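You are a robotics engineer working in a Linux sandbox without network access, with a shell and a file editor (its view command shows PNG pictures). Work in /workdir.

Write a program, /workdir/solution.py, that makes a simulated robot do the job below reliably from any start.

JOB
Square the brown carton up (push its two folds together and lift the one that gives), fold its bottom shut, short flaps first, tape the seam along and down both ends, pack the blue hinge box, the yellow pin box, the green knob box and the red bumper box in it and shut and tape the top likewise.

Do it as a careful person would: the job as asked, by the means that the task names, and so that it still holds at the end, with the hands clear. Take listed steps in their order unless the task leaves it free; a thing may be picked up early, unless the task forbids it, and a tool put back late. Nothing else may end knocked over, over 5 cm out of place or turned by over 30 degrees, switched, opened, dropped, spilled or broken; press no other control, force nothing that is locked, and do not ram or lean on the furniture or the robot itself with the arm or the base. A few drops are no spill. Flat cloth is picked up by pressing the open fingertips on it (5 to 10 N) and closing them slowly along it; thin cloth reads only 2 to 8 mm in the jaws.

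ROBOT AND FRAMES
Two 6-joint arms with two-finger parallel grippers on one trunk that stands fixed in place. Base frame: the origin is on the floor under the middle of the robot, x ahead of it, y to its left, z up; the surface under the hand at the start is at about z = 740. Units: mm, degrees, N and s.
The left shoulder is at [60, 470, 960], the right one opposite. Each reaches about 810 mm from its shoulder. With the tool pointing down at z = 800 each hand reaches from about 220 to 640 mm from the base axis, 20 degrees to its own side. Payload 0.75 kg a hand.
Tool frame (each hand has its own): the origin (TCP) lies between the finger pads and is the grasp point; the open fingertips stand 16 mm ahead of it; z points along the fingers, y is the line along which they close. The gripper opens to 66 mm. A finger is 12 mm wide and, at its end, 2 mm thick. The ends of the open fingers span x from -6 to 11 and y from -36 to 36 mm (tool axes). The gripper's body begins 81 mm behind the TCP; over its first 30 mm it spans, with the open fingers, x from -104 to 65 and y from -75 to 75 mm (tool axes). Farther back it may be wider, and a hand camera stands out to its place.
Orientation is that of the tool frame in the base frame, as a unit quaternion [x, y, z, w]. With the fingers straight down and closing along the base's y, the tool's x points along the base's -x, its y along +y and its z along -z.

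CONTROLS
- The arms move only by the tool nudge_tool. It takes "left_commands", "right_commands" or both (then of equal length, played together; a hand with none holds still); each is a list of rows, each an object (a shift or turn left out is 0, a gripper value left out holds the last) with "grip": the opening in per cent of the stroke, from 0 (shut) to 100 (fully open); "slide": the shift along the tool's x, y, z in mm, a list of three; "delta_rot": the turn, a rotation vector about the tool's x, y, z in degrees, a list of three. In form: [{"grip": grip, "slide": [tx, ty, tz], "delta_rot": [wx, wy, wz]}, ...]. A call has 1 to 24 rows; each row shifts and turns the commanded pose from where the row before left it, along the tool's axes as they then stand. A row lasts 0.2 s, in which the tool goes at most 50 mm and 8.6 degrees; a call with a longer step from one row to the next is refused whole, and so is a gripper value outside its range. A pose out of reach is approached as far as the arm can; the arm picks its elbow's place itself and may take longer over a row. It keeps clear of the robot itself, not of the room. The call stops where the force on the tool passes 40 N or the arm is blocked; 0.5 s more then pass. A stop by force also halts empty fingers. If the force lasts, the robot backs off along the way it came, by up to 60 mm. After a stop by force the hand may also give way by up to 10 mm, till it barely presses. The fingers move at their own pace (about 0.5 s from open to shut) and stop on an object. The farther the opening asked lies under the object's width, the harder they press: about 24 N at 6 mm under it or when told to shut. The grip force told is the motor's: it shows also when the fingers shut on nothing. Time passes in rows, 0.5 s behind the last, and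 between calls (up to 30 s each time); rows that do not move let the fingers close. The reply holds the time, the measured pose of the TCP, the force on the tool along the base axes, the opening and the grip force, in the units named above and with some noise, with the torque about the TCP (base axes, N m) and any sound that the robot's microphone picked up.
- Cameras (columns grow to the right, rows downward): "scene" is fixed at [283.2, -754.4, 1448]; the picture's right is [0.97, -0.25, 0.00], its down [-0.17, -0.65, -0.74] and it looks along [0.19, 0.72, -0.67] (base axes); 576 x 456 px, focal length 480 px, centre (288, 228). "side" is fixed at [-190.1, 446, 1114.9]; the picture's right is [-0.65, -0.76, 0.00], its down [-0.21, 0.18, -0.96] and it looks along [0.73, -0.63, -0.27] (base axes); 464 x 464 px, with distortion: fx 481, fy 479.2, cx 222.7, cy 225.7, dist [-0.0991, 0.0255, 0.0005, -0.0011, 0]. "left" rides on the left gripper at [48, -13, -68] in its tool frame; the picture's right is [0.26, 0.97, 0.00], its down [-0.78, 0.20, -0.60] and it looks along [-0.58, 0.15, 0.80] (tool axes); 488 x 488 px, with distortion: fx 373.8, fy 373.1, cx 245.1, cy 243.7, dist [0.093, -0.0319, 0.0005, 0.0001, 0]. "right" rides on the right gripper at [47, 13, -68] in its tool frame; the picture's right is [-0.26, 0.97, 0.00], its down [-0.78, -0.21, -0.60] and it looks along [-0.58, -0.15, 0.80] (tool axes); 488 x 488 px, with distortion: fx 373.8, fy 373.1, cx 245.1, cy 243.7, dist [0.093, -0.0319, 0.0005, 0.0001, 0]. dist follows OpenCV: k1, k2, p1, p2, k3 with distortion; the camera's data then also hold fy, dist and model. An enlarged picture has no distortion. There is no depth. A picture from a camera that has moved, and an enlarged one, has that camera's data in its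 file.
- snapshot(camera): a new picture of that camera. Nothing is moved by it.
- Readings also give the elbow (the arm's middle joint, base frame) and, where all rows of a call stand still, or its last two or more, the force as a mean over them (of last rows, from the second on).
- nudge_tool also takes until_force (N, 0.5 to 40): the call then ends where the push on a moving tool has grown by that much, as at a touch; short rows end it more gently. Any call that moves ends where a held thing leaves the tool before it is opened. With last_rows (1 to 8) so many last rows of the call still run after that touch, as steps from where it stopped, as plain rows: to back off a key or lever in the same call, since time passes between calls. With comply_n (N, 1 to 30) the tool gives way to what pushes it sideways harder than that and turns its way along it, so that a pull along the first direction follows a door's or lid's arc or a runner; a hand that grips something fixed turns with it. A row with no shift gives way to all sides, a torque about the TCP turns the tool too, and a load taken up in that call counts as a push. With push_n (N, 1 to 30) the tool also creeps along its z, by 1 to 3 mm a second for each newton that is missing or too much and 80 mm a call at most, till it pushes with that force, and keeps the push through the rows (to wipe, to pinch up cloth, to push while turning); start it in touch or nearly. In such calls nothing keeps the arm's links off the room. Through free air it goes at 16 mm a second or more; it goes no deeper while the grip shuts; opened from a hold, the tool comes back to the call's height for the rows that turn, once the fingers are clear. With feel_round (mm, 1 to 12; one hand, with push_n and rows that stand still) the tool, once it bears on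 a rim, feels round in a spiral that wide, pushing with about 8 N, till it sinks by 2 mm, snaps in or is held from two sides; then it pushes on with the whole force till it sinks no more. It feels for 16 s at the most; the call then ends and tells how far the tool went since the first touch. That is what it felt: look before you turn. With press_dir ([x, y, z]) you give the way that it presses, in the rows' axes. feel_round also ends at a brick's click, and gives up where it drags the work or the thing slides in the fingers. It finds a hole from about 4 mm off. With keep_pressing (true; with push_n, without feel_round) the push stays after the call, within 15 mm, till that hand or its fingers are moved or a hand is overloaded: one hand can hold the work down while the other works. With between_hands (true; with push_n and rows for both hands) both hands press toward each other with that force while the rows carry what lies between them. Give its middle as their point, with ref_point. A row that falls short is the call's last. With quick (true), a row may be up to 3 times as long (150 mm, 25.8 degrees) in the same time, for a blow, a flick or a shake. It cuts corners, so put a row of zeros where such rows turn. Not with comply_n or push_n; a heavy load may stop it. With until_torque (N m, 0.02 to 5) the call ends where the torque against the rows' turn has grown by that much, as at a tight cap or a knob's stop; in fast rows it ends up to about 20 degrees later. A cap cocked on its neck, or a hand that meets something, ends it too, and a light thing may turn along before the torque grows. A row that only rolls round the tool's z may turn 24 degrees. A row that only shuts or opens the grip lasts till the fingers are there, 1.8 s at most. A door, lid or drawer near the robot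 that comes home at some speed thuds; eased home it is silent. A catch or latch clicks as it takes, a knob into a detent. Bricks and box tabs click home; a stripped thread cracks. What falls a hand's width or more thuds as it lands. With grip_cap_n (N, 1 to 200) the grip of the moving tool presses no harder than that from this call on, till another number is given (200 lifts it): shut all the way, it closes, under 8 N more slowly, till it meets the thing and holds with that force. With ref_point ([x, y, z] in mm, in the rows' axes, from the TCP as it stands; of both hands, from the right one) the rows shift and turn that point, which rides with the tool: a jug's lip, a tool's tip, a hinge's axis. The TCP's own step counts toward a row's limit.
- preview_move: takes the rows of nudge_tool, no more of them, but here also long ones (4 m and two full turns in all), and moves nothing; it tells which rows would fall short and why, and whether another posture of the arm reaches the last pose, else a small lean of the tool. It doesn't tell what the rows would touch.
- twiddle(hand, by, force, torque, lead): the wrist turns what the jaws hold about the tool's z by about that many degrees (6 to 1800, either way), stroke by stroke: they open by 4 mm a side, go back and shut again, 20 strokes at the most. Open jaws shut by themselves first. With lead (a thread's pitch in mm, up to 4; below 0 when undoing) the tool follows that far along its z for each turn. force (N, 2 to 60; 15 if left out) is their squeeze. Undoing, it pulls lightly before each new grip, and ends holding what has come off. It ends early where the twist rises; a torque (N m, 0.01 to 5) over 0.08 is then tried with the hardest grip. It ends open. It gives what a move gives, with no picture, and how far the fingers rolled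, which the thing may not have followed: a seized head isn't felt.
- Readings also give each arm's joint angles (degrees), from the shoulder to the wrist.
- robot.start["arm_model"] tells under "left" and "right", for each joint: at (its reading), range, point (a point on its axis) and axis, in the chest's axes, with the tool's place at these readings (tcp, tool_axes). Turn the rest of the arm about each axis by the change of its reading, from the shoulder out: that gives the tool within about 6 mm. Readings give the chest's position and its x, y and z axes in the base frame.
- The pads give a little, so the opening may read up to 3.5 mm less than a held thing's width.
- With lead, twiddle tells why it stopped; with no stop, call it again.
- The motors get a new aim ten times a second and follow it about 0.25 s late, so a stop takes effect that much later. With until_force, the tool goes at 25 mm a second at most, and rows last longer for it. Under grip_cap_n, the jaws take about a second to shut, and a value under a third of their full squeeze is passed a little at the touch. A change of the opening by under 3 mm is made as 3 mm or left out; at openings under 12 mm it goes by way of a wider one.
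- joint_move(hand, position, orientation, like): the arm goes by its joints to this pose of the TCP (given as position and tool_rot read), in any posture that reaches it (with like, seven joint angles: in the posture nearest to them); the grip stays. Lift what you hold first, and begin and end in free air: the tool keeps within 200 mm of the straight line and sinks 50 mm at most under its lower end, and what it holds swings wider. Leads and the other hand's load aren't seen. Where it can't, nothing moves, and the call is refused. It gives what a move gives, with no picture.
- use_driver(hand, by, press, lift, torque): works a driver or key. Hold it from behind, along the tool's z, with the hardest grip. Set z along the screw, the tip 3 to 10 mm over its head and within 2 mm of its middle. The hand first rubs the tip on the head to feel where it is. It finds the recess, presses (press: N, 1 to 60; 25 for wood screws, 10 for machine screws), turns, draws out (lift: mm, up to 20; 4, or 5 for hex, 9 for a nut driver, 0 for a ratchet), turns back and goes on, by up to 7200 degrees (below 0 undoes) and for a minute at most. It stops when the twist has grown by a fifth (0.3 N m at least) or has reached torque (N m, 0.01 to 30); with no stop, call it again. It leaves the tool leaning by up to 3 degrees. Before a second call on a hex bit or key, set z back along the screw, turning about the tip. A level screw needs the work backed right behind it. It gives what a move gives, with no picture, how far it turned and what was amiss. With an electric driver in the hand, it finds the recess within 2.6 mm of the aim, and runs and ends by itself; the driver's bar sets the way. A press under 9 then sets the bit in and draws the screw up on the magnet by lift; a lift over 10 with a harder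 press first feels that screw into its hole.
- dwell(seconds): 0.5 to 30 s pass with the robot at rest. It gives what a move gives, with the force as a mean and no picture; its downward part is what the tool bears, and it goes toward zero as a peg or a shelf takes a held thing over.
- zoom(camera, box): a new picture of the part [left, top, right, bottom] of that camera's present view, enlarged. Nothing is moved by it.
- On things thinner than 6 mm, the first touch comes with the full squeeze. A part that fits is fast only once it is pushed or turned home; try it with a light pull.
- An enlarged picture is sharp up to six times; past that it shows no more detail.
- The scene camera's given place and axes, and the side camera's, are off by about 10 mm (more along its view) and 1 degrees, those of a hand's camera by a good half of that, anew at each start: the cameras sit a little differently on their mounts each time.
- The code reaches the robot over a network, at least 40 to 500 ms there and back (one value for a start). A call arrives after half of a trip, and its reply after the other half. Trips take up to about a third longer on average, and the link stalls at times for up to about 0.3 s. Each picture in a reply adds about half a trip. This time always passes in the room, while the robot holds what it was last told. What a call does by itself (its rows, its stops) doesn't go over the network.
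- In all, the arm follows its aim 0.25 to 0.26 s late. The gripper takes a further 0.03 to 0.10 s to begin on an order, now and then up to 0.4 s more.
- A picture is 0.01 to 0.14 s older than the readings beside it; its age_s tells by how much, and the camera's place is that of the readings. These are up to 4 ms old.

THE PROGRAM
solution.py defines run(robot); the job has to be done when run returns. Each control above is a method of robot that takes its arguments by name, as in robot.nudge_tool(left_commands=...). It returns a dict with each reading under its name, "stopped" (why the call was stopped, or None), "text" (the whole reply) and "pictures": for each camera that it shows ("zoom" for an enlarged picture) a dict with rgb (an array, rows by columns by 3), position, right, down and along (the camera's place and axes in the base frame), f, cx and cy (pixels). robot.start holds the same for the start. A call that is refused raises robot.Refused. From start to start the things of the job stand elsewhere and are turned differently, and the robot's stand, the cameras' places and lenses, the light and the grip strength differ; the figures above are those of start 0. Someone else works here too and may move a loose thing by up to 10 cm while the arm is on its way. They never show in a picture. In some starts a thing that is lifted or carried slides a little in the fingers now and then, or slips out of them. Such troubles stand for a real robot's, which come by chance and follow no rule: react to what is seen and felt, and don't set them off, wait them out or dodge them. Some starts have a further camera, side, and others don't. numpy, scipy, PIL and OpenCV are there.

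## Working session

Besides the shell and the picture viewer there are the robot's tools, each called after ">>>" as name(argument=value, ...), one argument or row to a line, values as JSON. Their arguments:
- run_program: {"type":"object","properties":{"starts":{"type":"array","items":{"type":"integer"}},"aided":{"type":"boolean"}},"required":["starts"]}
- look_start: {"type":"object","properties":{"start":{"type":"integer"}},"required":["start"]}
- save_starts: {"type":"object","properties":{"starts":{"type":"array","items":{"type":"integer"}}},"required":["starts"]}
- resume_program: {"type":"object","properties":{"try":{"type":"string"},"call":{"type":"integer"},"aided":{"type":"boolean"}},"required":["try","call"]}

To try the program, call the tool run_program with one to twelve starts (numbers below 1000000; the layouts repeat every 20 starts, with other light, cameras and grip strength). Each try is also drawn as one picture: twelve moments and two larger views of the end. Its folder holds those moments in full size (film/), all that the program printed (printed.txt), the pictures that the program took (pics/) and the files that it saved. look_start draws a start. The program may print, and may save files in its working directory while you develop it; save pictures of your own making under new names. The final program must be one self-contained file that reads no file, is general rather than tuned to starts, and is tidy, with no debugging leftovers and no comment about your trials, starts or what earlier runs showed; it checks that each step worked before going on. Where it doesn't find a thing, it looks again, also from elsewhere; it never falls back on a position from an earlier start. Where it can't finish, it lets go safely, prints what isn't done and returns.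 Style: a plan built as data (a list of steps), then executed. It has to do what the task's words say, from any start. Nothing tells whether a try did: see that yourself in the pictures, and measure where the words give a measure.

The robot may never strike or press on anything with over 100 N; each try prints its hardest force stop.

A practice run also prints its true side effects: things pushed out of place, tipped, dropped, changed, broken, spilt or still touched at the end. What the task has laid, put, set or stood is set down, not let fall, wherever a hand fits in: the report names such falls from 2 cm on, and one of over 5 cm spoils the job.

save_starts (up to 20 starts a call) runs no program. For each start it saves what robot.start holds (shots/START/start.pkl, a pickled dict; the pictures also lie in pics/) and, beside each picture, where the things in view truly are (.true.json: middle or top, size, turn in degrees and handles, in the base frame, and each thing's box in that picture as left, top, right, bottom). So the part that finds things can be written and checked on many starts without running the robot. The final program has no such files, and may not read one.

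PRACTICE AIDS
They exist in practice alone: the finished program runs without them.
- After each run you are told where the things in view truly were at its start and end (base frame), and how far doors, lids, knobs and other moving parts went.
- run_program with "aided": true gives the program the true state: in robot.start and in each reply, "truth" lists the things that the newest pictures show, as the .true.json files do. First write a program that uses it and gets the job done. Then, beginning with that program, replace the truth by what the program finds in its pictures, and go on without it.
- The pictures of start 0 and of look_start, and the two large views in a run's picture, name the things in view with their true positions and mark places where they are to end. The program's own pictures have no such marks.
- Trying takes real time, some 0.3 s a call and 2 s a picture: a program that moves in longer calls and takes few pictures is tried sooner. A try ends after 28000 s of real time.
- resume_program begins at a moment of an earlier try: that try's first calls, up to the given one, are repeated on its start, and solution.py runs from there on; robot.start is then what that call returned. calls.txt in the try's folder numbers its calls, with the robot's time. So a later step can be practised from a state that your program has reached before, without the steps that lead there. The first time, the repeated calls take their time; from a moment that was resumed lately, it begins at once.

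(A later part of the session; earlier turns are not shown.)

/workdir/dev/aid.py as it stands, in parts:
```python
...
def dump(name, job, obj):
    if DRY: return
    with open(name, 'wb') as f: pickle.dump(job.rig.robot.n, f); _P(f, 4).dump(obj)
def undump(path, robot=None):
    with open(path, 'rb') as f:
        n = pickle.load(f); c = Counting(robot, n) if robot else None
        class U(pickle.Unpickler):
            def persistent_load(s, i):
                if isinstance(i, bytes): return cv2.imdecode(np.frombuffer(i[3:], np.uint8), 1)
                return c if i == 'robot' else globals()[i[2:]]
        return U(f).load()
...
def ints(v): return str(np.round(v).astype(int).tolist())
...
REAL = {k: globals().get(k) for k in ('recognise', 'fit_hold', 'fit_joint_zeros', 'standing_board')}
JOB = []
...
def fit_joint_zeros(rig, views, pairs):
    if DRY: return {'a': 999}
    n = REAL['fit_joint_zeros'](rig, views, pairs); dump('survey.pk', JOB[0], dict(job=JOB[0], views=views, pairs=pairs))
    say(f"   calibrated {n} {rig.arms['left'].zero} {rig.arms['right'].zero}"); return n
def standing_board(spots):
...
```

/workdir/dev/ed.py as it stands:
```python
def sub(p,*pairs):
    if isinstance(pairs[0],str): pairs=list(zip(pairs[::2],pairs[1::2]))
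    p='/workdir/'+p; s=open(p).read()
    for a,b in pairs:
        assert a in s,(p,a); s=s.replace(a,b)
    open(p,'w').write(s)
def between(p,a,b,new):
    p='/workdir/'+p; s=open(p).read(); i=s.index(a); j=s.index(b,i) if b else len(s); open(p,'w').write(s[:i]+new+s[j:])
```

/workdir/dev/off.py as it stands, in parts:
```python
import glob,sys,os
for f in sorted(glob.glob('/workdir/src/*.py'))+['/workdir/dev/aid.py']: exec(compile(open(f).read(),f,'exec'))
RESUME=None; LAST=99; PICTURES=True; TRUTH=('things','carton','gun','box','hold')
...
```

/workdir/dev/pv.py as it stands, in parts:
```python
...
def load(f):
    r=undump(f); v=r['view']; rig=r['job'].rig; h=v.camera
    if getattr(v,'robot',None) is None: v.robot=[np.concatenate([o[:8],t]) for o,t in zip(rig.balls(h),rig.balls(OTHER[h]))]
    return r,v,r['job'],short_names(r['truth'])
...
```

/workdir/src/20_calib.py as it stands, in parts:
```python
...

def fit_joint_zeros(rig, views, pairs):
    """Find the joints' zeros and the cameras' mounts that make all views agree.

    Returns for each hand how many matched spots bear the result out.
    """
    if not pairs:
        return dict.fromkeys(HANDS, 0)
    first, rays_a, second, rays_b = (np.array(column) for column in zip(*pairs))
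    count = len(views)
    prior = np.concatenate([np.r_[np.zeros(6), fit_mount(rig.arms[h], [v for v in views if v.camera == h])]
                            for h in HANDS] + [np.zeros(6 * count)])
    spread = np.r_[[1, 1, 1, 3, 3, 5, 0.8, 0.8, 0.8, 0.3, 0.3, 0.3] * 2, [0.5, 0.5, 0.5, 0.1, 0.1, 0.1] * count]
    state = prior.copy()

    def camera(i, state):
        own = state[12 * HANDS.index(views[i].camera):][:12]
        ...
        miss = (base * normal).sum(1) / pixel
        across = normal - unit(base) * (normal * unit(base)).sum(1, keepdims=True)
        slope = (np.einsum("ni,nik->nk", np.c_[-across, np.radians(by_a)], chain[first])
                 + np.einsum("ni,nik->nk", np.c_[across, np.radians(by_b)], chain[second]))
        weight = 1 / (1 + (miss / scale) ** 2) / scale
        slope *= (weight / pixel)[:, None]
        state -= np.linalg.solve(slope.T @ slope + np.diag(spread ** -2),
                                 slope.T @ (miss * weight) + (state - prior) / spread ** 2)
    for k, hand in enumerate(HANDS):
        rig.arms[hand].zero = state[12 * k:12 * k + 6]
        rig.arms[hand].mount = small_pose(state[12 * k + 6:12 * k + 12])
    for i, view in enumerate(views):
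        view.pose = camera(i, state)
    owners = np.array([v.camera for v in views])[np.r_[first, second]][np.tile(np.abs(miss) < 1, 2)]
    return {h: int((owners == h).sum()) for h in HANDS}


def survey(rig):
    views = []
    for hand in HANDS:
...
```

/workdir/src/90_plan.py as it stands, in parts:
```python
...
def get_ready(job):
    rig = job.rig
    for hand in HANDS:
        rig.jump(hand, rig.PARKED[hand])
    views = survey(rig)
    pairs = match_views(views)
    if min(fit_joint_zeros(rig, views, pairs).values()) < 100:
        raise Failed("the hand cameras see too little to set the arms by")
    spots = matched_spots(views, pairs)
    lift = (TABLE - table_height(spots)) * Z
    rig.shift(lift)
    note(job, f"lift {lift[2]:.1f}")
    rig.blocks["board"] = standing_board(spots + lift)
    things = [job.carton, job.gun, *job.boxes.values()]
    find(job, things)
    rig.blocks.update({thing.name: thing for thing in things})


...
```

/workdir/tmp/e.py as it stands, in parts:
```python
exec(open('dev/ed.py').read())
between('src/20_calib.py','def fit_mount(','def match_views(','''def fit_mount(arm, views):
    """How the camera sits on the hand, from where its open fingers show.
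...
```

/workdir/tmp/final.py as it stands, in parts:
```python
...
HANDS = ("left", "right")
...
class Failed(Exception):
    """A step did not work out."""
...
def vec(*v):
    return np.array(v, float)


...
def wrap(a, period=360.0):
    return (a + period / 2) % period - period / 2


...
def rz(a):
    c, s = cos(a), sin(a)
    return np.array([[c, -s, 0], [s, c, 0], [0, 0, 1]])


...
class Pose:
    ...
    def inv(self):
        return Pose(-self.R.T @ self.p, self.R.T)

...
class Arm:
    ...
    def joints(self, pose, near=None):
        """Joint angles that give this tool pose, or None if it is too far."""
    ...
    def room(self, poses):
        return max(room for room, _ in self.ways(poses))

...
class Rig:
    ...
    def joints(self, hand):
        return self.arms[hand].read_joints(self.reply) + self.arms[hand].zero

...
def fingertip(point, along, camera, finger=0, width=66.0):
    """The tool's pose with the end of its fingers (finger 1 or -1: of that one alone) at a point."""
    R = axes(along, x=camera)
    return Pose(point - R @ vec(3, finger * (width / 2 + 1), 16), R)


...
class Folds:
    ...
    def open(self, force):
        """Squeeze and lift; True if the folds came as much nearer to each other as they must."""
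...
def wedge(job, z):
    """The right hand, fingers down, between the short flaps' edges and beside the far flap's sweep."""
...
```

```bash
cd /workdir; python3 - <<'E'
exec(open('dev/ed.py').read())
sub('src/20_calib.py','''    """Find the joints' zeros and the cameras' mounts that make all views agree.

    Returns for each hand how many matched spots bear the result out.
    """
    if not pairs:
        return dict.fromkeys(HANDS, 0)
''','''    """Find the joints' zeros and the cameras' mounts that make all views agree."""
    if not pairs:
        raise Failed("the hand cameras' views have nothing in common")
''','''    for k, hand in enumerate(HANDS):
        rig.arms[hand].zero''','''    owners = np.array([v.camera for v in views])[np.r_[first, second]]
    agreeing = [np.tile(np.abs(miss) < 1, 2)[owners == hand] for hand in HANDS]
    if any(agree.sum() < max(100, 0.6 * len(agree)) for agree in agreeing):
        raise Failed("the hand cameras' views do not agree")
    for k, hand in enumerate(HANDS):
        rig.arms[hand].zero''','''    owners = np.array([v.camera for v in views])[np.r_[first, second]][np.tile(np.abs(miss) < 1, 2)]
    return {h: int((owners == h).sum()) for h in HANDS}
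''','')
sub('src/90_plan.py','''    if min(fit_joint_zeros(rig, views, pairs).values()) < 100:
        raise Failed("the hand cameras see too little to set the arms by")
''','''    fit_joint_zeros(rig, views, pairs)
''')
sub('dev/aid.py','''    n = REAL['fit_joint_zeros'](rig, views, pairs); dump('survey.pk', JOB[0], dict(job=JOB[0], views=views, pairs=pairs))
''','''    dump('survey.pk', JOB[0], dict(job=JOB[0], views=views, pairs=pairs)); REAL['fit_joint_zeros'](rig, views, pairs); n = len(pairs)
''')
E
sed -n '/^== 3 /,$p' runs/089_start7/notes.txt | cut -c1-200 | head -75
```

```text
== 3 fold the bottom's short flaps
#152 overbent Le[-2,-1,1] f[-2,5,-1] w0 Re[0,-1,-1] f[2,0,-7] w0 | d[-4,8,0] r[0,0,-1] k2 u[130,0,132,0]
#158 saw carton q0.24 at[383,-172,876] 91 moved[-2,-1] -0 err[6,3,0] 0.3 k1/2 u[78,0,77,0]/[76,0,78,0]
-- 04.ck call 159 37s peak13 [377,-175,876] yaw90 k2 u[76,0,78,0]
== 4 turn the carton for taping
#163 pinched Re[0,0,-2] f[1,2,0] w3 | d[-3,6,0] r[0,0,0] k2 u[76,0,78,0]
#170 saw carton q0.24 at[386,-189,876] 129 moved[1,-4] -1 err[8,5,0] 0.7 k2/2 u[78,0,78,0]/[76,-1,78,0]
-- 05.ck call 171 23s peak9 [378,-195,876] yaw128 k2 u[76,-1,78,0]
== 5 hold the bottom's short flaps flat
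#180 wedged Re[2,1,-3] f[1,1,-5] w55 | d[5,9,0] r[0,0,7] k-1 u[90,-1,92,0]
-- 06.ck call 181 19s peak11 [376,-191,876] yaw136 k-1 u[91,-1,93,0]
== 6 fold the bottom's far flap
#185 goal 12 felt 25 torque 460 tip [ 58.3 -54.5 125.2] Le[-16,-10,3] f[-4,0,-2] w65 Re[-2,-4,-8] f[4,4,-2] w53 | d[1,25,10] r[-2,5,9] k-1 u[95,-1,102,10]
#186 goal 37 felt 30 torque 400 tip [ 54.4 -53.7 110.5] Le[4,3,4] f[-3,-6,-10] w65 Re[-1,-5,-8] f[4,5,-1] w52 | d[-1,25,9] r[-1,5,9] k-1 u[94,-1,101,15]
#187 goal 42 felt 33 torque 465 tip [ 52.2 -49.9 108.9] Le[5,1,8] f[-6,-2,-9] w65 Re[-1,-6,-8] f[4,5,-1] w52 | d[-2,25,8] r[-1,4,9] k-1 u[94,-1,100,19]
#188 goal 45 felt 39 torque 555 tip [ 53.3 -46.  103.1] Le[3,1,6] f[-1,-12,-12] w65 Re[-2,-6,-9] f[4,4,0] w52 | d[-1,26,8] r[-1,5,9] k-1 u[94,-1,101,26]
#189 goal 51 felt 46 torque 621 tip [ 53.3 -38.5  99.1] Le[0,-2,7] f[-3,-7,-16] w66 Re[-2,-5,-9] f[4,4,-1] w53 | d[0,26,9] r[-1,5,9] k-1 u[95,-1,102,37]
#190 goal 58 felt 46 torque 670 tip [ 52.3 -38.1  98.6] Le[2,-1,13] f[1,-14,-21] w66 Re[-2,-6,-9] f[5,5,0] w53 | d[0,26,9] r[-1,5,9] k-1 u[95,-1,102,37]
#191 goal 58 felt 47 torque 760 tip [ 51.3 -37.6  98.2] Le[3,-2,13] f[-4,-8,-16] w66 Re[-2,-7,-10] f[4,5,1] w53 | d[-1,27,8] r[-1,4,9] k-1 u[95,-1,102,37]
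#192 goal 59 felt 47 torque 850 tip [ 52.9 -36.7  98.4] Le[1,-1,14] f[-2,-12,-23] w66 Re[-3,-7,-10] f[4,5,1] w53 | d[0,28,9] r[-1,5,9] k-1 u[95,-1,102,38]
#193 goal 59 felt 48 torque 850 tip [ 52.1 -36.   98.1] Le[1,-2,14] f[-4,-9,-20] w66 Re[-3,-7,-11] f[4,5,2] w53 | d[-1,28,8] r[-1,5,9] k-1 u[96,-1,102,38]
#194 goal 60 felt 48 torque 850 tip [ 51.5 -35.9  97.9] Le[2,-3,14] f[-4,-9,-16] w66 Re[-3,-8,-11] f[5,5,2] w53 | d[-1,28,8] r[-1,4,9] k-1 u[96,-1,102,38]
#195 goal 60 felt 48 torque 850 tip [ 52.1 -35.4  98. ] Le[1,-3,15] f[-1,-14,-19] w66 Re[-3,-8,-11] f[4,5,2] w53 | d[-1,29,8] r[-1,5,9] k-1 u[96,-1,103,38]
#196 goal 60 felt 48 torque 850 tip [ 53.4 -34.8  98.2] Le[0,-2,15] f[-8,-2,-20] w66 Re[-4,-7,-12] f[5,5,2] w54 | d[0,29,9] r[-1,5,9] k-1 u[96,-1,104,38]
#197 goal 60 felt 49 torque 850 tip [ 54.  -34.   97.8] Le[-1,-2,15] f[-4,-9,-20] w66 Re[-4,-7,-12] f[5,5,3] w54 | d[0,29,9] r[-1,5,9] k-1 u[97,-1,104,39]
#198 goal 61 felt 49 torque 850 tip [ 54.8 -33.5  98.1] Le[-2,-1,16] f[-4,-8,-24] w66 Re[-4,-7,-12] f[5,5,3] w54 | d[1,29,9] r[-1,5,9] k-1 u[97,-1,104,39]
FAILED 6 fold the bottom's far flap at #198: the far flap does not fold
#198 let go
#198 failed Le[-2,-1,16] f[-4,-8,-24] w66 Re[-4,-7,-12] f[5,5,3] w54 | d[1,29,9] r[-1,5,9] k-1 u[97,-1,104,39]
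#208 let go done | d[-17,63,0] r[0,0,40] k1 u[76,0,84,14]
#212 saw carton q0.19 at[354,-238,876] 169 moved[-32,-49] 40 err[7,4,0] 0.6 k2/1 u[90,0,90,0]/[76,0,84,14]
#215 saw carton q0.18 at[355,-237,876] 169 moved[1,1] 0 err[8,5,0] 0.7 k1/1 u[90,0,90,0]/[76,0,84,14]
== 5 hold the bottom's short flaps flat
#222 wedged Re[0,1,0] f[1,1,-6] w49 | d[7,6,0] r[0,0,-1] k1 u[76,0,84,14]
-- 06.ck call 223 18s peak12 [348,-241,876] yaw169 k1 u[76,0,85,14]
== 6 fold the bottom's far flap
#228 goal 12 felt 15 torque 460 tip [ 64.9 -69.7 123.2] Le[-10,-2,2] f[1,-6,0] w64 Re[1,-2,-1] f[2,3,-6] w49 | d[6,9,0] r[0,0,-1] k1 u[77,0,85,17]
#229 goal 27 felt 24 torque 418 tip [ 59.9 -56.4 122.9] Le[-5,0,8] f[2,-11,-5] w64 Re[4,-12,-2] f[1,8,-5] w49 | d[1,19,0] r[0,0,0] k1 u[78,0,86,18]
#230 goal 36 felt 30 torque 437 tip [ 58.8 -47.7 122. ] Le[-4,-1,15] f[2,-12,-9] w64 Re[5,-18,-3] f[1,10,-3] w48 | d[-1,25,0] r[0,0,1] k2 u[79,0,86,20]
#231 goal 42 felt 33 torque 499 tip [ 58.3 -42.7 120.8] Le[-4,-2,19] f[3,-13,-9] w64 Re[5,-20,-4] f[0,11,-1] w48 | d[-1,27,-1] r[-1,0,1] k2 u[79,0,87,22]
#232 goal 45 felt 36 torque 589 tip [ 58.1 -39.2 119.7] Le[-4,-3,21] f[1,-11,-9] w64 Re[5,-19,-5] f[-1,10,0] w48 | d[-2,27,-1] r[-1,0,1] k2 u[80,0,88,25]
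#233 goal 48 felt 40 torque 679 tip [ 59.5 -36.2 112. ] Le[-5,-5,16] f[1,-12,-13] w65 Re[3,-15,-6] f[-1,7,3] w48 | d[2,24,0] r[0,0,1] k2 u[82,-1,89,33]
#234 goal 52 felt 43 torque 752 tip [ 59.9 -33.1 109. ] Le[-6,-5,17] f[-1,-8,-13] w66 Re[3,-14,-6] f[0,7,2] w48 | d[2,24,0] r[0,0,2] k2 u[83,-1,89,38]
#235 goal 55 felt 53 torque 842 tip [ 61.2 -30.6  93.8] Le[-7,-6,6] f[-2,-5,-7] w66 Re[2,-11,-6] f[-2,5,4] w49 | d[4,21,0] r[0,0,3] k2 u[86,-1,89,51]
#236 goal 65 felt 71 torque 850 tip [ 66.6 -24.2  72.9] Le[-13,-8,-4] f[-1,-2,-8] w66 Re[0,-6,-6] f[-3,2,6] w51 | d[5,17,1] r[0,0,3] k2 u[89,-1,90,78]
#237 goal 83 felt 80 torque 790 tip [ 67.8 -22.5  61.7] Le[-14,-7,2] f[0,2,-14] w66 Re[0,-6,-7] f[-2,2,6] w52 | d[5,17,1] r[0,0,2] k2 u[90,-1,90,90]
#240 wedge out Le[-13,-7,8] f[1,2,-15] w66 Re[1,0,-2] f[-1,0,2] w39 | d[5,17,0] r[0,0,2] k2 u[90,-1,90,90]
#245 saw carton q0.24 at[355,-248,876] 172 moved[-1,-11] 3 err[7,4,0] 0.9 k2/2 u[90,0,90,90]/[90,-1,90,90]
-- 07.ck call 246 58s peak29 [347,-252,876] yaw172 k2 u[90,-1,90,90]
== 7 fold the bottom's near flap
#250 goal 15 felt 14 force 6.0 Le[-13,-7,8] f[1,-6,-14] w66 Re[0,-2,-1] f[4,7,-4] w66 | d[5,6,0] r[0,0,2] k2 u[90,14,90,90]
#251 goal 29 felt 28 force 5.8 Le[-13,-7,8] f[1,-3,-15] w66 Re[-1,-2,-1] f[4,6,-5] w66 | d[5,6,0] r[0,0,2] k2 u[90,28,90,90]
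#252 goal 43 felt 43 force 5.6 Le[-13,-7,8] f[-1,2,-11] w66 Re[-2,2,0] f[3,4,-7] w66 | d[5,6,0] r[0,0,2] k2 u[90,44,90,90]
#253 goal 58 felt 59 force 5.3 Le[-14,-8,8] f[1,-1,-13] w66 Re[-1,3,0] f[1,1,-7] w66 | d[5,6,0] r[0,0,2] k2 u[90,61,90,90]
#254 goal 74 felt 73 force 5.0 Le[-14,-8,8] f[0,5,-11] w66 Re[-1,3,0] f[1,0,-7] w66 | d[5,6,0] r[0,0,2] k2 u[90,76,90,90]
#255 goal 88 felt 86 force 5.0 Le[-14,-8,8] f[0,5,-11] w66 Re[-1,6,0] f[-1,-2,-5] w65 | d[5,6,0] r[0,0,2] k2 u[90,90,90,90]
#257 left off Le[0,-1,-4] f[3,-8,-2] w66 Re[-2,3,1] f[2,0,-18] w66 | d[5,11,0] r[0,0,2] k2 u[90,90,90,90]
FAILED 7 fold the bottom's near flap at #258: the left hand cannot reach [ 290. -237.  971.]
#258 let go
#258 failed Le[0,-1,-3] f[3,-8,-2] w66 Re[-2,3,1] f[2,0,-18] w66 | d[5,11,0] r[0,0,2] k2 u[90,90,90,90]
#266 let go done | d[4,10,0] r[0,0,2] k2 u[89,52,89,53]
#269 saw carton q0.27 at[301,-249,876] 172 moved[-53,-1] 3 err[-47,8,0] 0.7 k7/2 u[90,90,90,90]/[89,52,89,53]
#272 saw carton q0.16 at[352,-253,876] 172 moved[51,-3] 0 err[5,4,0] 0.7 k3/2 u[90,90,90,90]/[89,52,89,53]
#275 saw carton q0.15 at[354,-254,876] 172 moved[2,-1] -0 err[7,4,0] 0.6 k2/2 u[90,90,90,90]/[89,52,89,53]
== 5 hold the bottom's short flaps flat
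FAILED 5 hold the bottom's short flaps flat at #282: the fingers miss the short flaps' edges
#282 let go
#282 failed Re[11,3,17] f[2,3,-27] w65 | d[10,4,0] r[0,0,-1] k2 u[90,90,90,53]
#286 let go done | d[18,2,0] r[0,0,-2] k2 u[89,53,89,53]
#289 saw carton q0.25 at[343,-251,876] 171 moved[-11,3] -1 err[8,2,0] 0.6 k2/2 u[90,90,90,90]/[89,53,89,53]
== 5 hold the bottom's short flaps flat
FAILED 5 hold the bottom's short flaps flat at #299: the fingers miss the short flaps' edges
#299 let go
#299 failed Re[15,-2,17] f[0,3,-29] w65 | d[7,6,0] r[0,0,-1] k2 u[90,90,90,53]
```

```bash
cd /workdir; for r in 086_start5 088_start0 088_start1 088_start2 088_start3 089_start3 089_start4 089_start7; do echo $r; grep -h -B3 -A3 "wedged" runs/$r/notes.txt | grep -v "^==\|^--$" | cut -c1-170 | grep "wedged\|goal 12\|-- 0[56]\|-- 29\|-- 30"| head -8; done
```

```text
086_start5
#561 wedged Re[1,1,-1] f[-1,-1,-4] w51 | d[2,-5,0] r[0,0,0] k-2 u[90,0,90,0]
-- 29.ck call 562 28s [401,-195,792] yaw129 k-2 u[91,0,90,0]
#566 goal 12 felt 12 torque 460 tip [ 56.5 -73.4 121.4] Le[-1,1,0] f[-4,-5,-2] w65 Re[-1,-2,-2] f[0,0,-3] w52 | d[1,-1,0] r[0,0,1] k-2 u[92,0,91,14]
088_start0
-- 06.ck call 147 24s [389,-193,876] yaw130 k2 u[76,0,77,0]
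#155 wedged Re[3,2,7] f[1,0,-12] w55 | d[-7,-3,0] r[0,0,0] k2 u[84,-1,86,-1]
#161 goal 12 felt 15 torque 460 tip [ 55.4 -69.7 120.7] Le[-3,-2,-1] f[-5,-3,-1] w65 Re[-3,-3,-4] f[4,2,-3] w54 | d[-6,4,1] r[-1,0,0] k2 u[91,-1,93,13]
#532 wedged Re[-2,-2,-2] f[-2,-2,4] w60 | d[-2,0,0] r[0,0,0] k-2 u[98,0,101,0]
-- 29.ck call 533 22s [404,-211,792] yaw129 k-2 u[98,0,101,0]
#537 goal 12 felt 15 torque 460 tip [ 55.3 -70.2 120.1] Le[-3,-2,-1] f[-5,-2,-2] w65 Re[-4,-3,-3] f[-1,-1,4] w60 | d[-1,2,0] r[0,0,1] k-2 u[98,0,101,14]
088_start1
-- 06.ck call 163 24s [382,-189,876] yaw130 k2 u[73,0,77,0]
#174 wedged Re[3,3,7] f[-1,-1,-7] w57 | d[2,-4,0] r[0,0,1] k2 u[84,0,88,-1]
#180 goal 12 felt 13 torque 460 tip [ 55.5 -72.5 120.8] Le[-1,0,-1] f[-6,-2,0] w65 Re[-2,-2,-2] f[1,1,2] w56 | d[3,3,1] r[0,0,1] k2 u[90,0,94,14]
088_start2
-- 06.ck call 162 25s [379,-185,876] yaw132 k2 u[76,-1,78,0]
#170 wedged Re[0,0,-4] f[-3,-3,4] w53 | d[3,1,0] r[0,0,1] k2 u[91,-1,93,0]
#176 goal 12 felt 16 torque 460 tip [ 57.5 -68.1 121.9] Le[-6,-2,0] f[-3,-5,-2] w65 Re[-2,-3,-6] f[1,1,3] w54 | d[4,5,1] r[-1,0,2] k1 u[93,-1,95,12]
#534 wedged Re[2,2,3] f[-3,-2,3] w57 | d[5,-1,0] r[0,0,-1] k-1 u[89,-1,92,0]
-- 29.ck call 535 18s [393,-201,792] yaw132 k-1 u[89,-1,92,0]
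#539 goal 12 felt 13 torque 460 tip [ 55.5 -71.9 124.1] Le[-2,-1,2] f[-7,-1,3] w65 Re[0,1,1] f[-2,-1,5] w57 | d[5,1,1] r[0,0,-1] k-1 u[90,-1,93,15]
088_start3
-- 06.ck call 160 24s [382,-186,876] yaw130 k2 u[74,0,78,0]
#171 wedged Re[4,4,7] f[0,0,-10] w55 | d[3,-2,0] r[0,0,0] k2 u[83,0,86,-1]
#176 goal 12 felt 15 torque 460 tip [ 55.7 -70.1 121.4] Le[-3,-2,0] f[-6,-2,1] w65 Re[-1,0,1] f[1,1,-3] w54 | d[3,3,1] r[0,0,1] k2 u[87,0,90,14]
089_start3
-- 05.ck call 158 24s peak9 [381,-184,876] yaw130 k2 u[73,0,78,0]
#167 wedged Re[3,1,5] f[-2,-2,-2] w58 | d[1,-2,0] r[0,0,0] k2 u[86,0,91,0]
-- 06.ck call 168 12s peak19 [384,-184,876] yaw130 k2 u[88,0,92,0]
#172 goal 12 felt 14 torque 460 tip [ 55.8 -70.6 122.5] Le[-3,-1,1] f[-7,-1,4] w65 Re[-1,-2,-1] f[1,1,3] w58 | d[2,2,1] r[-1,0,1] k2 u[91,0,96,14]
-- 29.ck call 636 60s peak13 [390,-205,792] yaw130 k-2 u[67,-1,69,0]
#648 wedged Re[2,0,0] f[-2,-4,-7] w48 | d[3,-1,0] r[0,0,1] k-2 u[89,-1,92,0]
-- 30.ck call 649 22s peak12 [390,-204,792] yaw131 k-2 u[89,-1,92,0]
#653 goal 12 felt 14 torque 460 tip [ 52.8 -69.1 130. ] Le[-2,-5,8] f[-4,-5,1] w65 Re[0,-2,-1] f[0,-3,-6] w48 | d[5,1,1] r[0,0,1] k-2 u[90,-1,93,14]
089_start4
-- 05.ck call 161 24s peak9 [390,-197,876] yaw127 k2 u[77,0,77,0]
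#168 wedged Re[1,1,2] f[-2,-2,-3] w53 | d[-2,6,0] r[0,0,-1] k2 u[88,-1,88,-1]
-- 06.ck call 169 17s peak20 [390,-194,876] yaw126 k2 u[89,-1,89,-1]
#173 goal 12 felt 17 torque 460 tip [ 56.6 -67.7 120.5] Le[-6,-2,-1] f[-8,3,2] w65 Re[-3,-3,-4] f[-1,-1,4] w53 | d[-2,10,1] r[-1,0,0] k2 u[93,-1,93,11]
089_start7
-- 05.ck call 171 23s peak9 [378,-195,876] yaw128 k2 u[76,-1,78,0]
#180 wedged Re[2,1,-3] f[1,1,-5] w55 | d[5,9,0] r[0,0,7] k-1 u[90,-1,92,0]
-- 06.ck call 181 19s peak11 [376,-191,876] yaw136 k-1 u[91,-1,93,0]
#185 goal 12 felt 25 torque 460 tip [ 58.3 -54.5 125.2] Le[-16,-10,3] f[-4,0,-2] w65 Re[-2,-4,-8] f[4,4,-2] w53 | d[1,25,10] r[-2,5,9] k-1 u[95,-1,102,10]
#222 wedged Re[0,1,0] f[1,1,-6] w49 | d[7,6,0] r[0,0,-1] k1 u[76,0,84,14]
-- 06.ck call 223 18s peak12 [348,-241,876] yaw169 k1 u[76,0,85,14]
#228 goal 12 felt 15 torque 460 tip [ 64.9 -69.7 123.2] Le[-10,-2,2] f[1,-6,0] w64 Re[1,-2,-1] f[2,3,-6] w49 | d[6,9,0] r[0,0,-1] k1 u[77,0,85,17]
```

```bash
cd /workdir; cat > tmp/w.py <<'E'
exec(open('/workdir/dev/pv.py').read())
for f in ['089_start7/05','089_start4/05','089_start3/05','089_start3/29','088_start0/06','088_start0/28','088_start1/06','088_start2/06','088_start2/28']:
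    job,i=undump(f'runs/{f}.ck')[:2]
    p=job.carton.pose; w=p.inv()@wedge(job,20); room=job.rig.arms['right'].room
    R=[room([p@fingertip(vec(0,38,z),-Z,rz(t)@-Y) for z in (175,20)]) for t in (-12,-8,-4,0,4,8,12)]
    print(f,ints(p.p),round(p.yaw),'twist',round(wrap(w.yaw+90)),ints(R),ints(job.rig.arms['right'].joints(p@fingertip(vec(0,38,20),-Z,-Y))))
E
python3 tmp/w.py; sed -n 170,181p runs/089_start7/calls.txt | cut -c1-150
```

```text
089_start7/05 [386, -189, 876] 129 twist 10 [6, 2, -2, -6, 0, 4, 8] [41, 12, 104, 0, 64, -178]
089_start4/05 [394, -189, 876] 127 twist -6 [12, 8, 4, 0, -5, -2, 2] [40, 13, 103, 0, 64, -176]
089_start3/05 [383, -187, 876] 129 twist -6 [13, 9, 5, 1, -7, -3, 1] [41, 12, 104, 0, 64, -178]
089_start3/29 [392, -207, 792] 130 twist -8 [9, 5, 1, -7, -3, 1, 5] [38, 19, 111, 0, 49, 178]
088_start0/06 [387, -189, 876] 130 twist -8 [10, 6, 2, -2, -4, 0, 4] [41, 12, 104, 0, 64, -179]
088_start0/28 [403, -209, 792] 129 twist -10 [7, 3, -1, -5, -1, 3, 7] [37, 20, 110, 0, 50, 178]
088_start1/06 [384, -190, 876] 129 twist -8 [10, 6, 2, -2, -4, 0, 4] [41, 11, 104, 0, 65, -178]
088_start2/06 [384, -188, 876] 132 twist 10 [6, 2, -2, -3, 0, 4, 8] [41, 12, 104, 0, 64, 179]
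088_start2/28 [396, -206, 792] 133 twist 6 [2, -2, -3, 0, 4, 8, 12] [38, 20, 111, 0, 49, 175]
170 348.0 s snapshot
171 351.4 s dwell
172 352.4 s nudge_tool
173 357.9 s nudge_tool
174 360.5 s nudge_tool
175 361.7 s nudge_tool
176 362.5 s nudge_tool
177 364.1 s nudge_tool
178 369.7 s nudge_tool
179 371.3 s nudge_tool
180 372.1 s nudge_tool
181 373.2 s dwell
```

```bash
cd /workdir; python3 -c "
import pickle
s=pickle.load(open('shots/0/start.pkl','rb'))
print(s['arm_model']['right']['range']); print(s['arm_model']['left']['range'])"; grep -n "LOW\|HIGH" src/*.py old/src7/10* | head -20; grep -n "range\|lim" dev/kin.py | head
```

```text
[[-175.0, 175.0], [-104.0, 70.0], [0.0, 0.0], [2.0, 178.0], [-175.0, 175.0], [-105.0, 126.0], [-175.0, 175.0]]
[[-175.0, 175.0], [-104.0, 70.0], [0.0, 0.0], [2.0, 178.0], [-175.0, 175.0], [-105.0, 126.0], [-175.0, 175.0]]
src/10_arm.py:11:    LOW = vec(-175, -104, 2, -175, -105, -175)
src/10_arm.py:12:    HIGH = vec(175, 70, 178, 175, 126, 175)
src/10_arm.py:127:        return min((q - self.zero - self.LOW).min(), (self.HIGH - q + self.zero).min())
src/10_arm.py:349:                          arm.LOW + arm.zero + 5, arm.HIGH + arm.zero - 5)
src/55_shut.py:68:UPPER_TIP, LOWER_TIP = vec(3, 34, 16), vec(3, -34, 16)
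src/55_shut.py:140:        carton.pose = first + first.R[:, 1] * (first.inv()(rig.pose("left")(LOWER_TIP))[1] + Carton.FLANK + 2)
src/55_shut.py:154:        angle = max(0, flap_angle(Carton.NEAR, pose.inv()(rig.pose("right")(LOWER_TIP))))
src/55_shut.py:168:    if max(carton.pose.inv()(rig.pose("left")([UPPER_TIP, LOWER_TIP]))[:, 2]) > Carton.LID + 14:
old/src7/10_arm.py:11:    LOW = vec(-175, -104, 2, -175, -105, -175)
old/src7/10_arm.py:12:    HIGH = vec(175, 70, 178, 175, 126, 175)
old/src7/10_arm.py:123:        return min((q - self.zero - self.LOW).min(), (self.HIGH - q + self.zero).min())
old/src7/10_arm.py:327:                          arm.LOW + arm.zero + 5, arm.HIGH + arm.zero - 5)
```

```bash
cd /workdir; cat dev/dry.py | head -70; time python3 dev/dry.py 7 | cut -c1-150
```

```text
"""kinematics-only run: python3 dev/dry.py START ['RESUME=..'] """
import sys,os
dry=None
exec(open('/workdir/dev/off.py').read())
n=int(sys.argv[1]); exec(' '.join(sys.argv[2:]))
import json
class Dry:
    Refused=ZeroDivisionError
    def __init__(s):
        s.start=pickle.load(open(f'/workdir/shots/{n}/start.pkl','rb')); s.rig=None
        s.start['truth']=[t for f in glob.glob(f'/workdir/shots/{n}/pics/*.true.json') for t in json.load(open(f))['things']]
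    def snapshot(s,camera): return s.start
    def any(s,**kw):
        r=dict(s.rig.reply); r['stopped']=None; r['text']=''; r['heard']='rip snap'
        for h in HANDS:
            a=s.rig.arms[h]; q=s.rig.aim[h]
            if kw.get('hand')==h: q=np.delete(kw['like'],2)*a.mirror
            P=a.tool(q); r[h+'_position']=P.p; r[h+'_tool_rot']=Rotation.from_matrix(P.R).as_quat()
            r[h+'_joint angles']=np.insert(q*a.mirror,2,0)
            for row in kw.get(h+'_commands',[]):
                if 'grip' in row:
                    w=row['grip']*0.66; was=r[h+'_gripper_width']
                    r[h+'_gripper_width']=w if w or not(was==50 or was in(63,66) and kw.get('grip_cap_n')==14) else 22 if was==50 else 46
                    if w==66 and was==36: r[h+"_gripper_width"]=55
        return r
    def __getattr__(s,n): return s.any
dry=Dry(); _init=Rig.__init__
def init(s,r): _init(s,r); dry.rig=s
Rig.__init__=init
match_views=lambda views:[]
M={}; _cmd=Rig.command
def _c(s,h,q,f):
    m=M.setdefault(h,[99,99,99,'',0]); m[0]=min(m[0],s.arms[h].margin(q)); m[1]=min(m[1],abs(q[4])); m[4]+=1
    c=s.clearance(h,q,but=('carton','table'))[0]
    if c<m[2]: m[2]=c; m[3]=max(s.blocks,key=lambda k:k not in('carton','table') and s.clearance(h,q,but=('carton','table',k))[0]-c+1e-6*(k=='stand'))
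    return _cmd(s,h,q,f)
Rig.command=_c
T0=[time.time()]
def dry_tell(job,tag):
    print(f'{tag[:34]:34}',*[f'{h[0]}: n{m[4]} m{m[0]:.0f} s{m[1]:.0f} c{m[2]:.0f} {m[3][:5] if m[2]<25 else ""};' for h,m in M.items()],f'{time.time()-T0[0]:.0f}s'); M.clear(); T0[0]=time.time()
run(dry)
0 set the arms and find the things l: n151 m8 s43 c99 ; r: n116 m17 s33 c99 ; 0s
1 square the carton up             r: n179 m16 s35 c38 ; l: n174 m7 s18 c3 yello; 1s
2 stand it bottom up               l: n102 m10 s1 c21 yello; r: n82 m8 s92 c9 tape ; 1s
3 fold the bottom's short flaps    l: n77 m21 s45 c99 ; r: n59 m35 s51 c99 ; 0s
4 turn the carton for taping       r: n56 m25 s76 c99 ; 0s
5 hold the bottom's short flaps fl r: n28 m6 s67 c99 ; 0s
6 fold the bottom's far flap       l: n52 m9 s23 c36 ; r: n16 m6 s69 c46 ; 0s
7 fold the bottom's near flap      r: n81 m25 s74 c43 ; l: n67 m8 s1 c39 ; 1s
8 hold the bottom shut             0s
9 take the tape gun                r: n97 m19 s23 c6 tape ; 1s
10 tape the bottom's first end     r: n38 m63 s47 c67 ; l: n28 m26 s29 c99 ; 0s
11 tape the bottom's seam          r: n37 m69 s44 c32 ; l: n34 m23 s2 c27 ; 0s
12 tape the bottom's last end      r: n75 m28 s58 c19 stand; l: n43 m32 s53 c22 stand; 0s
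13 put the tape gun back           r: n102 m27 s25 c6 tape ; 0s
14 check the bottom's tape         r: n20 m26 s35 c60 ; l: n22 m41 s62 c99 ; 0s
15 see that the tape gun lies wher r: n7 m27 s98 c99 ; 0s
16 lay the carton on its side      l: n109 m18 s0 c4 stand; r: n122 m5 s98 c19 tape ; 2s
17 stand it on its bottom          r: n77 m15 s48 c43 ; l: n1 m41 s85 c99 ; 1s
18 bring the carton into place     0s
19 fetch the blue hinge box        l: n67 m31 s37 c3 blue ; 0s
20 pack the blue hinge box         r: n74 m21 s33 c3 blue ; 0s
21 fetch the yellow pin box        l: n67 m29 s36 c3 yello; 0s
22 pack the yellow pin box         r: n71 m16 s55 c4 yello; 0s
23 fetch the green knob box        l: n75 m29 s37 c3 green; 0s
24 pack the green knob box         r: n74 m24 s57 c4 green; 0s
25 fetch the red bumper box        l: n82 m19 s20 c2 red b; 0s
26 pack the red bumper box         r: n74 m15 s29 c4 red b; 0s
27 look at the packed carton       r: n5 m27 s82 c99 ; 0s
28 fold the top's short flaps      l: n111 m12 s21 c64 ; r: n74 m12 s70 c43 ; 1s
29 hold the top's short flaps flat r: n31 m7 s52 c99 ; 0s
30 fold the top's far flap         l: n52 m21 s19 c31 ; r: n15 m7 s54 c50 ; 0s
31 fold the top's near flap        r: n58 m20 s60 c43 ; l: n57 m18 s1 c31 ; 1s
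32 hold the top shut               0s
33 take the tape gun               r: n101 m37 s16 c6 tape ; 0s
34 tape the top's first end        r: n39 m58 s31 c33 ; l: n29 m18 s23 c49 ; 0s
35 tape the top's seam             r: n37 m60 s28 c32 ; l: n35 m18 s1 c38 ; 0s
36 tape the top's last end         r: n75 m24 s43 c6 stand; l: n43 m20 s51 c22 stand; 0s
37 put the tape gun back           r: n102 m27 s16 c6 tape ; 0s
38 check the top's tape            r: n16 m32 s35 c58 ; l: n22 m41 s50 c99 ; 0s
39 see that the tape gun lies wher r: n8 m34 s91 c99 ; 0s
Done: the carton is packed and taped at both ends.
end 575 [436, -234, 747] yaw91 k-88 u[0, 90, 90, 0]
real	0m15.776s
user	0m15.785s
sys	0m0.172s
```

```bash
cd /workdir; for cfg in "385,-185,122,398,-203,120" "385,-180,125,398,-198,122" "385,-190,140,398,-203,140"; do echo "== $cfg"; python3 dev/dry.py 7 "c=($cfg); _PLAN[4][0]=_PLAN[4][0][:2]+(placed(c[0],c[1],0,c[2]),); _PLAN[10][0]=_PLAN[10][0][:2]+(placed(c[3],c[4],0,c[5]),)" | grep -v "^\(0\|1\|2\|3\|8\|14\|15\|17\|27\|32\|38\|39\|2[1-4]\) " | cut -c1-3,35-150; done
```

```text
== 385,-185,122,398,-203,120
4 t r: n56 m25 s76 c99 ; 0s
5 h r: n28 m5 s67 c99 ; 0s
6 f l: n51 m17 s34 c34 ; r: n16 m5 s69 c52 ; 0s
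7 f r: n81 m25 s73 c43 ; l: n69 m8 s1 c43 ; 1s
9 t r: n96 m19 s23 c6 tape ; 1s
10  r: n39 m69 s43 c95 ; l: n29 m11 s23 c99 ; 0s
11  r: n37 m63 s45 c32 ; l: n42 m9 s2 c25 ; 0s
FAInd the right hand cannot reach [ 213.   89. 1033.]
Cound: the right hand cannot reach [ 213.   89. 1033.].
end u[0, 0, 0, 0]
== 385,-180,125,398,-198,122
4 t r: n56 m24 s76 c99 ; 0s
5 h r: n28 m6 s67 c99 ; 0s
6 f l: n52 m15 s29 c35 ; r: n16 m6 s69 c49 ; 0s
7 f r: n81 m24 s74 c43 ; l: n68 m15 s1 c43 ; 1s
9 t r: n97 m19 s23 c6 tape ; 1s
10  r: n38 m68 s45 c84 ; l: n28 m18 s24 c99 ; 0s
11  r: n37 m65 s45 c32 ; l: n35 m15 s0 c29 ; 0s
12  r: n75 m16 s62 c19 stand; l: n42 m29 s60 c22 stand; 0s
13  r: n101 m27 s25 c6 tape ; 0s
16  l: n105 m18 s1 c8 stand; r: n123 m3 s98 c19 tape ; 1s
18  r: n49 m22 s63 c99 ; 0s
19  l: n66 m31 s37 c3 blue ; 0s
20  r: n87 m18 s29 c-5 yello; 0s
FAIthe right hand cannot reach [330.  28. 858.]
Cou the right hand cannot reach [330.  28. 858.].
end8 u[0, 0, 0, 0]
== 385,-190,140,398,-203,140
4 t r: n63 m34 s76 c99 ; 0s
5 h r: n51 m5 s66 c99 ; 0s
6 f l: n59 m19 s1 c34 ; r: n16 m5 s68 c52 ; 0s
7 f r: n64 m21 s74 c43 ; l: n63 m18 s0 c33 ; 1s
9 t r: n101 m22 s23 c6 tape ; 1s
10  r: n39 m55 s49 c36 ; l: n29 m25 s40 c99 ; 0s
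11  r: n37 m73 s44 c32 ; l: n48 m5 s2 c29 ; 0s
12  r: n75 m38 s51 c19 stand; l: n64 m38 s0 c22 stand; 0s
13  r: n103 m27 s25 c6 tape ; 0s
16  l: n119 m18 s0 c4 stand; r: n123 m9 s98 c19 tape ; 3s
18  r: n47 m22 s63 c99 ; 0s
19  l: n72 m30 s39 c-2 stand; 0s
20  r: n81 m28 s36 c3 blue ; 0s
25  l: n87 m19 s27 c-14 stand; 0s
26  r: n79 m22 s28 c2 stand; 0s
28  l: n107 m6 s34 c50 ; r: n71 m8 s77 c2 board; 1s
29  r: n31 m8 s52 c99 ; 0s
30  l: n60 m24 s1 c34 ; r: n16 m8 s54 c52 ; 0s
31  r: n64 m39 s61 c43 ; l: n61 m14 s0 c31 ; 1s
33  r: n103 m19 s17 c-10 board; 0s
34  r: n38 m49 s35 c-2 board; l: n28 m14 s34 c31 ; 0s
35  r: n37 m59 s28 c32 ; l: n46 m5 s1 c31 ; 0s
36  r: n75 m34 s36 c6 stand; l: n64 m26 s1 c22 stand; 0s
37  r: n105 m27 s17 c-8 board; 0s
Doned at both ends.
end8 u[0, 90, 90, 0]
```

```bash
cd /workdir; sed -n '/^== 9 /,/^== 12/p' runs/089_start4/notes.txt | sed 's/ | d\[[^|]*|/ |/; s/ Le\[[^R]*Re/ Re/' | cut -c1-190 | head -70
```

```text
== 9 take the tape gun
#214 saw tape q0.32 at[467,-550,769] -1 moved[-4,0] 1
#223 glance tape True q0.25 moved[5,5,-6] 0 err[5,2,-6] 1.3
#224 at the thing Re[-1,0,1] f[5,-1,-8] w50 | d[-6,2,0] r[0,0,-1] k2 u[90,89,90,90]
#227 hold[-43,-15,-3] phi44 tw1 roller[-460,58,-163] Re[0,-1,1] f[-1,1,-2] w22 | roller[-453,56,-159] lean90
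#230 hold[-45,-15,-3] phi41 tw2 roller[-293,124,-173] Re[-1,-2,-1] f[1,0,1] w22 | roller[-283,123,-170] lean-13
#233 hold[-45,-15,-3] phi40 tw2 roller[-208,-9,-66] Re[-3,-2,-1] f[-3,-1,6] w22 | roller[-202,-2,-65] lean-2
-- 10.ck call 234 84s peak24 [384,-201,876] yaw127 k2 u[90,89,90,90]
== 10 tape the bottom's first end
   #237 heard rip
#239 hold[-45,-15,-3] phi40 tw-8 roller[-138,14,-38] Re[1,-4,-2] f[-8,5,9] w26 | roller[-139,8,-37] lean-12
#240 wall top Re[-2,3,4] f[-5,4,3] w26 | roller[-126,9,8] lean-14
-- 11.ck call 243 35s peak29 [382,-195,876] yaw126 k2 u[90,89,90,90]
== 11 tape the bottom's seam
#245 hold[-47,-15,-5] phi45 tw2 roller[-111,16,29] Re[1,0,0] f[1,1,5] w22 | roller[-112,25,30] lean10
   #248 heard snap,rip
#249 hold[-47,-15,-5] phi45 tw2 roller[-106,1,12] Re[0,-1,-1] f[-2,0,-3] w22 | roller[-106,10,13] lean8
   #250 heard rip,rip
#251 hold[-47,-15,-5] phi45 tw2 roller[-41,2,12] Re[-1,-3,-1] f[-2,0,-5] w22 | roller[-43,12,12] lean9
FAILED 11 tape the bottom's seam at #251: the tape does not take on the seam
#251 let go
#251 failed Re[-1,-3,-1] f[-2,0,-5] w22 | roller[-43,12,12] lean9
   #252 heard snap
#253 hold[-47,-15,-5] phi45 tw2 roller[-171,1,53] Re[0,-3,0] f[1,1,2] w22 | roller[-171,9,53] lean-14
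#259 down Re[0,-1,-1] f[8,-1,-13] w22 | roller[-463,62,-158] lean90
#267 let go done Le[0,-1,7] f[1,-3,-31] w66 | d[0,0,0] r[0,0,-1] k2 u[90,90,90,90]
#271 saw carton q0.24 at[386,-189,876] 127 moved[4,6] -1 err[4,6,0] 0.2 k2/2 u[90,90,90,90]/[90,90,90,90]
== 8 hold the bottom shut
-- 09.ck call 272 5s peak28 [382,-195,876] yaw126 k2 u[90,90,90,90]
== 9 take the tape gun
#275 saw tape q0.30 at[469,-550,769] -3 moved[-3,-5] -3
#282 glance tape True q0.25 moved[1,5,-6] 1 err[4,2,-6] 1.0
#283 at the thing Re[2,1,1] f[9,-2,-10] w50 | d[-2,7,0] r[0,0,0] k2 u[90,90,90,90]
#286 hold[-41,-15,-3] phi44 tw2 roller[-464,65,-163] Re[2,0,1] f[9,-2,-11] w22 | roller[-460,62,-159] lean90
#289 hold[-43,-15,-3] phi40 tw2 roller[-295,126,-173] Re[1,2,-2] f[-1,1,4] w22 | roller[-287,123,-171] lean-13
#292 hold[-43,-15,-4] phi40 tw2 roller[-205,-16,-63] Re[-1,2,-1] f[-6,-1,7] w22 | roller[-203,-13,-62] lean-2
-- 10.ck call 293 83s peak29 [382,-195,876] yaw126 k2 u[90,90,90,90]
== 10 tape the bottom's first end
   #299 heard rip
#301 hold[-43,-15,-4] phi40 tw-8 roller[-138,15,-39] Re[-1,-5,-3] f[-9,4,8] w26 | roller[-140,4,-39] lean-12
#302 wall top Re[-4,0,3] f[-1,5,2] w25 | roller[-124,12,9] lean-15
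   #304 heard snap,rip
-- 11.ck call 305 39s peak29 [384,-193,876] yaw126 k2 u[90,90,90,90]
== 11 tape the bottom's seam
#307 hold[-46,-15,-6] phi40 tw2 roller[-113,4,24] Re[0,-2,-2] f[-10,-4,7] w22 | roller[-112,10,26] lean9
#312 hold[-46,-15,-6] phi40 tw2 roller[-101,-1,11] Re[-1,1,-2] f[-4,-2,-3] w22 | roller[-98,5,12] lean7
   #313 heard rip,rip
#314 hold[-46,-15,-6] phi41 tw2 roller[-40,1,11] Re[0,-2,-1] f[-3,-1,-3] w22 | roller[-39,8,12] lean8
FAILED 11 tape the bottom's seam at #314: the tape does not take on the seam
#314 let go
#314 failed Re[0,-2,-1] f[-3,-1,-3] w22 | roller[-39,8,12] lean8
   #315 heard snap
#316 hold[-46,-15,-6] phi41 tw2 roller[-171,0,50] Re[-1,-3,-2] f[-5,0,4] w22 | roller[-171,5,51] lean-14
#322 down Re[0,0,-2] f[0,0,-10] w22 | roller[-462,63,-156] lean91
#330 let go done Le[-1,-1,7] f[1,-2,-30] w66 | d[-1,4,0] r[0,0,0] k2 u[90,90,90,90]
#334 saw carton q0.25 at[383,-187,876] 126 moved[-3,2] -0 err[-1,5,0] 0.4 k2/2 u[90,90,90,90]/[90,90,90,90]
== 8 hold the bottom shut
-- 09.ck call 335 3s peak28 [384,-192,876] yaw126 k2 u[90,90,90,90]
== 9 take the tape gun
#338 saw tape q0.30 at[469,-550,769] -3 moved[-3,-5] -3
#347 glance tape True q0.25 moved[0,4,-4] 1 err[3,2,-4] 0.8
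#348 at the thing Re[3,0,2] f[-2,0,-2] w50 | d[-5,3,0] r[0,0,0] k2 u[90,90,90,90]
#351 hold[-40,-15,0] phi44 tw1 roller[-467,63,-162] Re[4,-1,2] f[-4,1,2] w22 | roller[-460,62,-159] lean90
#354 hold[-42,-15,-1] phi40 tw2 roller[-303,125,-170] Re[2,1,0] f[-2,0,7] w22 | roller[-294,125,-167] lean-12
#357 hold[-42,-15,-1] phi40 tw2 roller[-208,-19,-58] Re[-1,0,3] f[-7,-2,7] w22 | roller[-206,-14,-57] lean-1
-- 10.ck call 358 87s peak29 [384,-192,876] yaw126 k2 u[90,90,90,90]
== 10 tape the bottom's first end
   #362 heard rip
   #363 heard rip
#364 hold[-42,-15,-1] phi40 tw-7 roller[-134,12,-38] Re[1,-3,-3] f[-5,5,7] w25 | roller[-139,7,-37] lean-13
```

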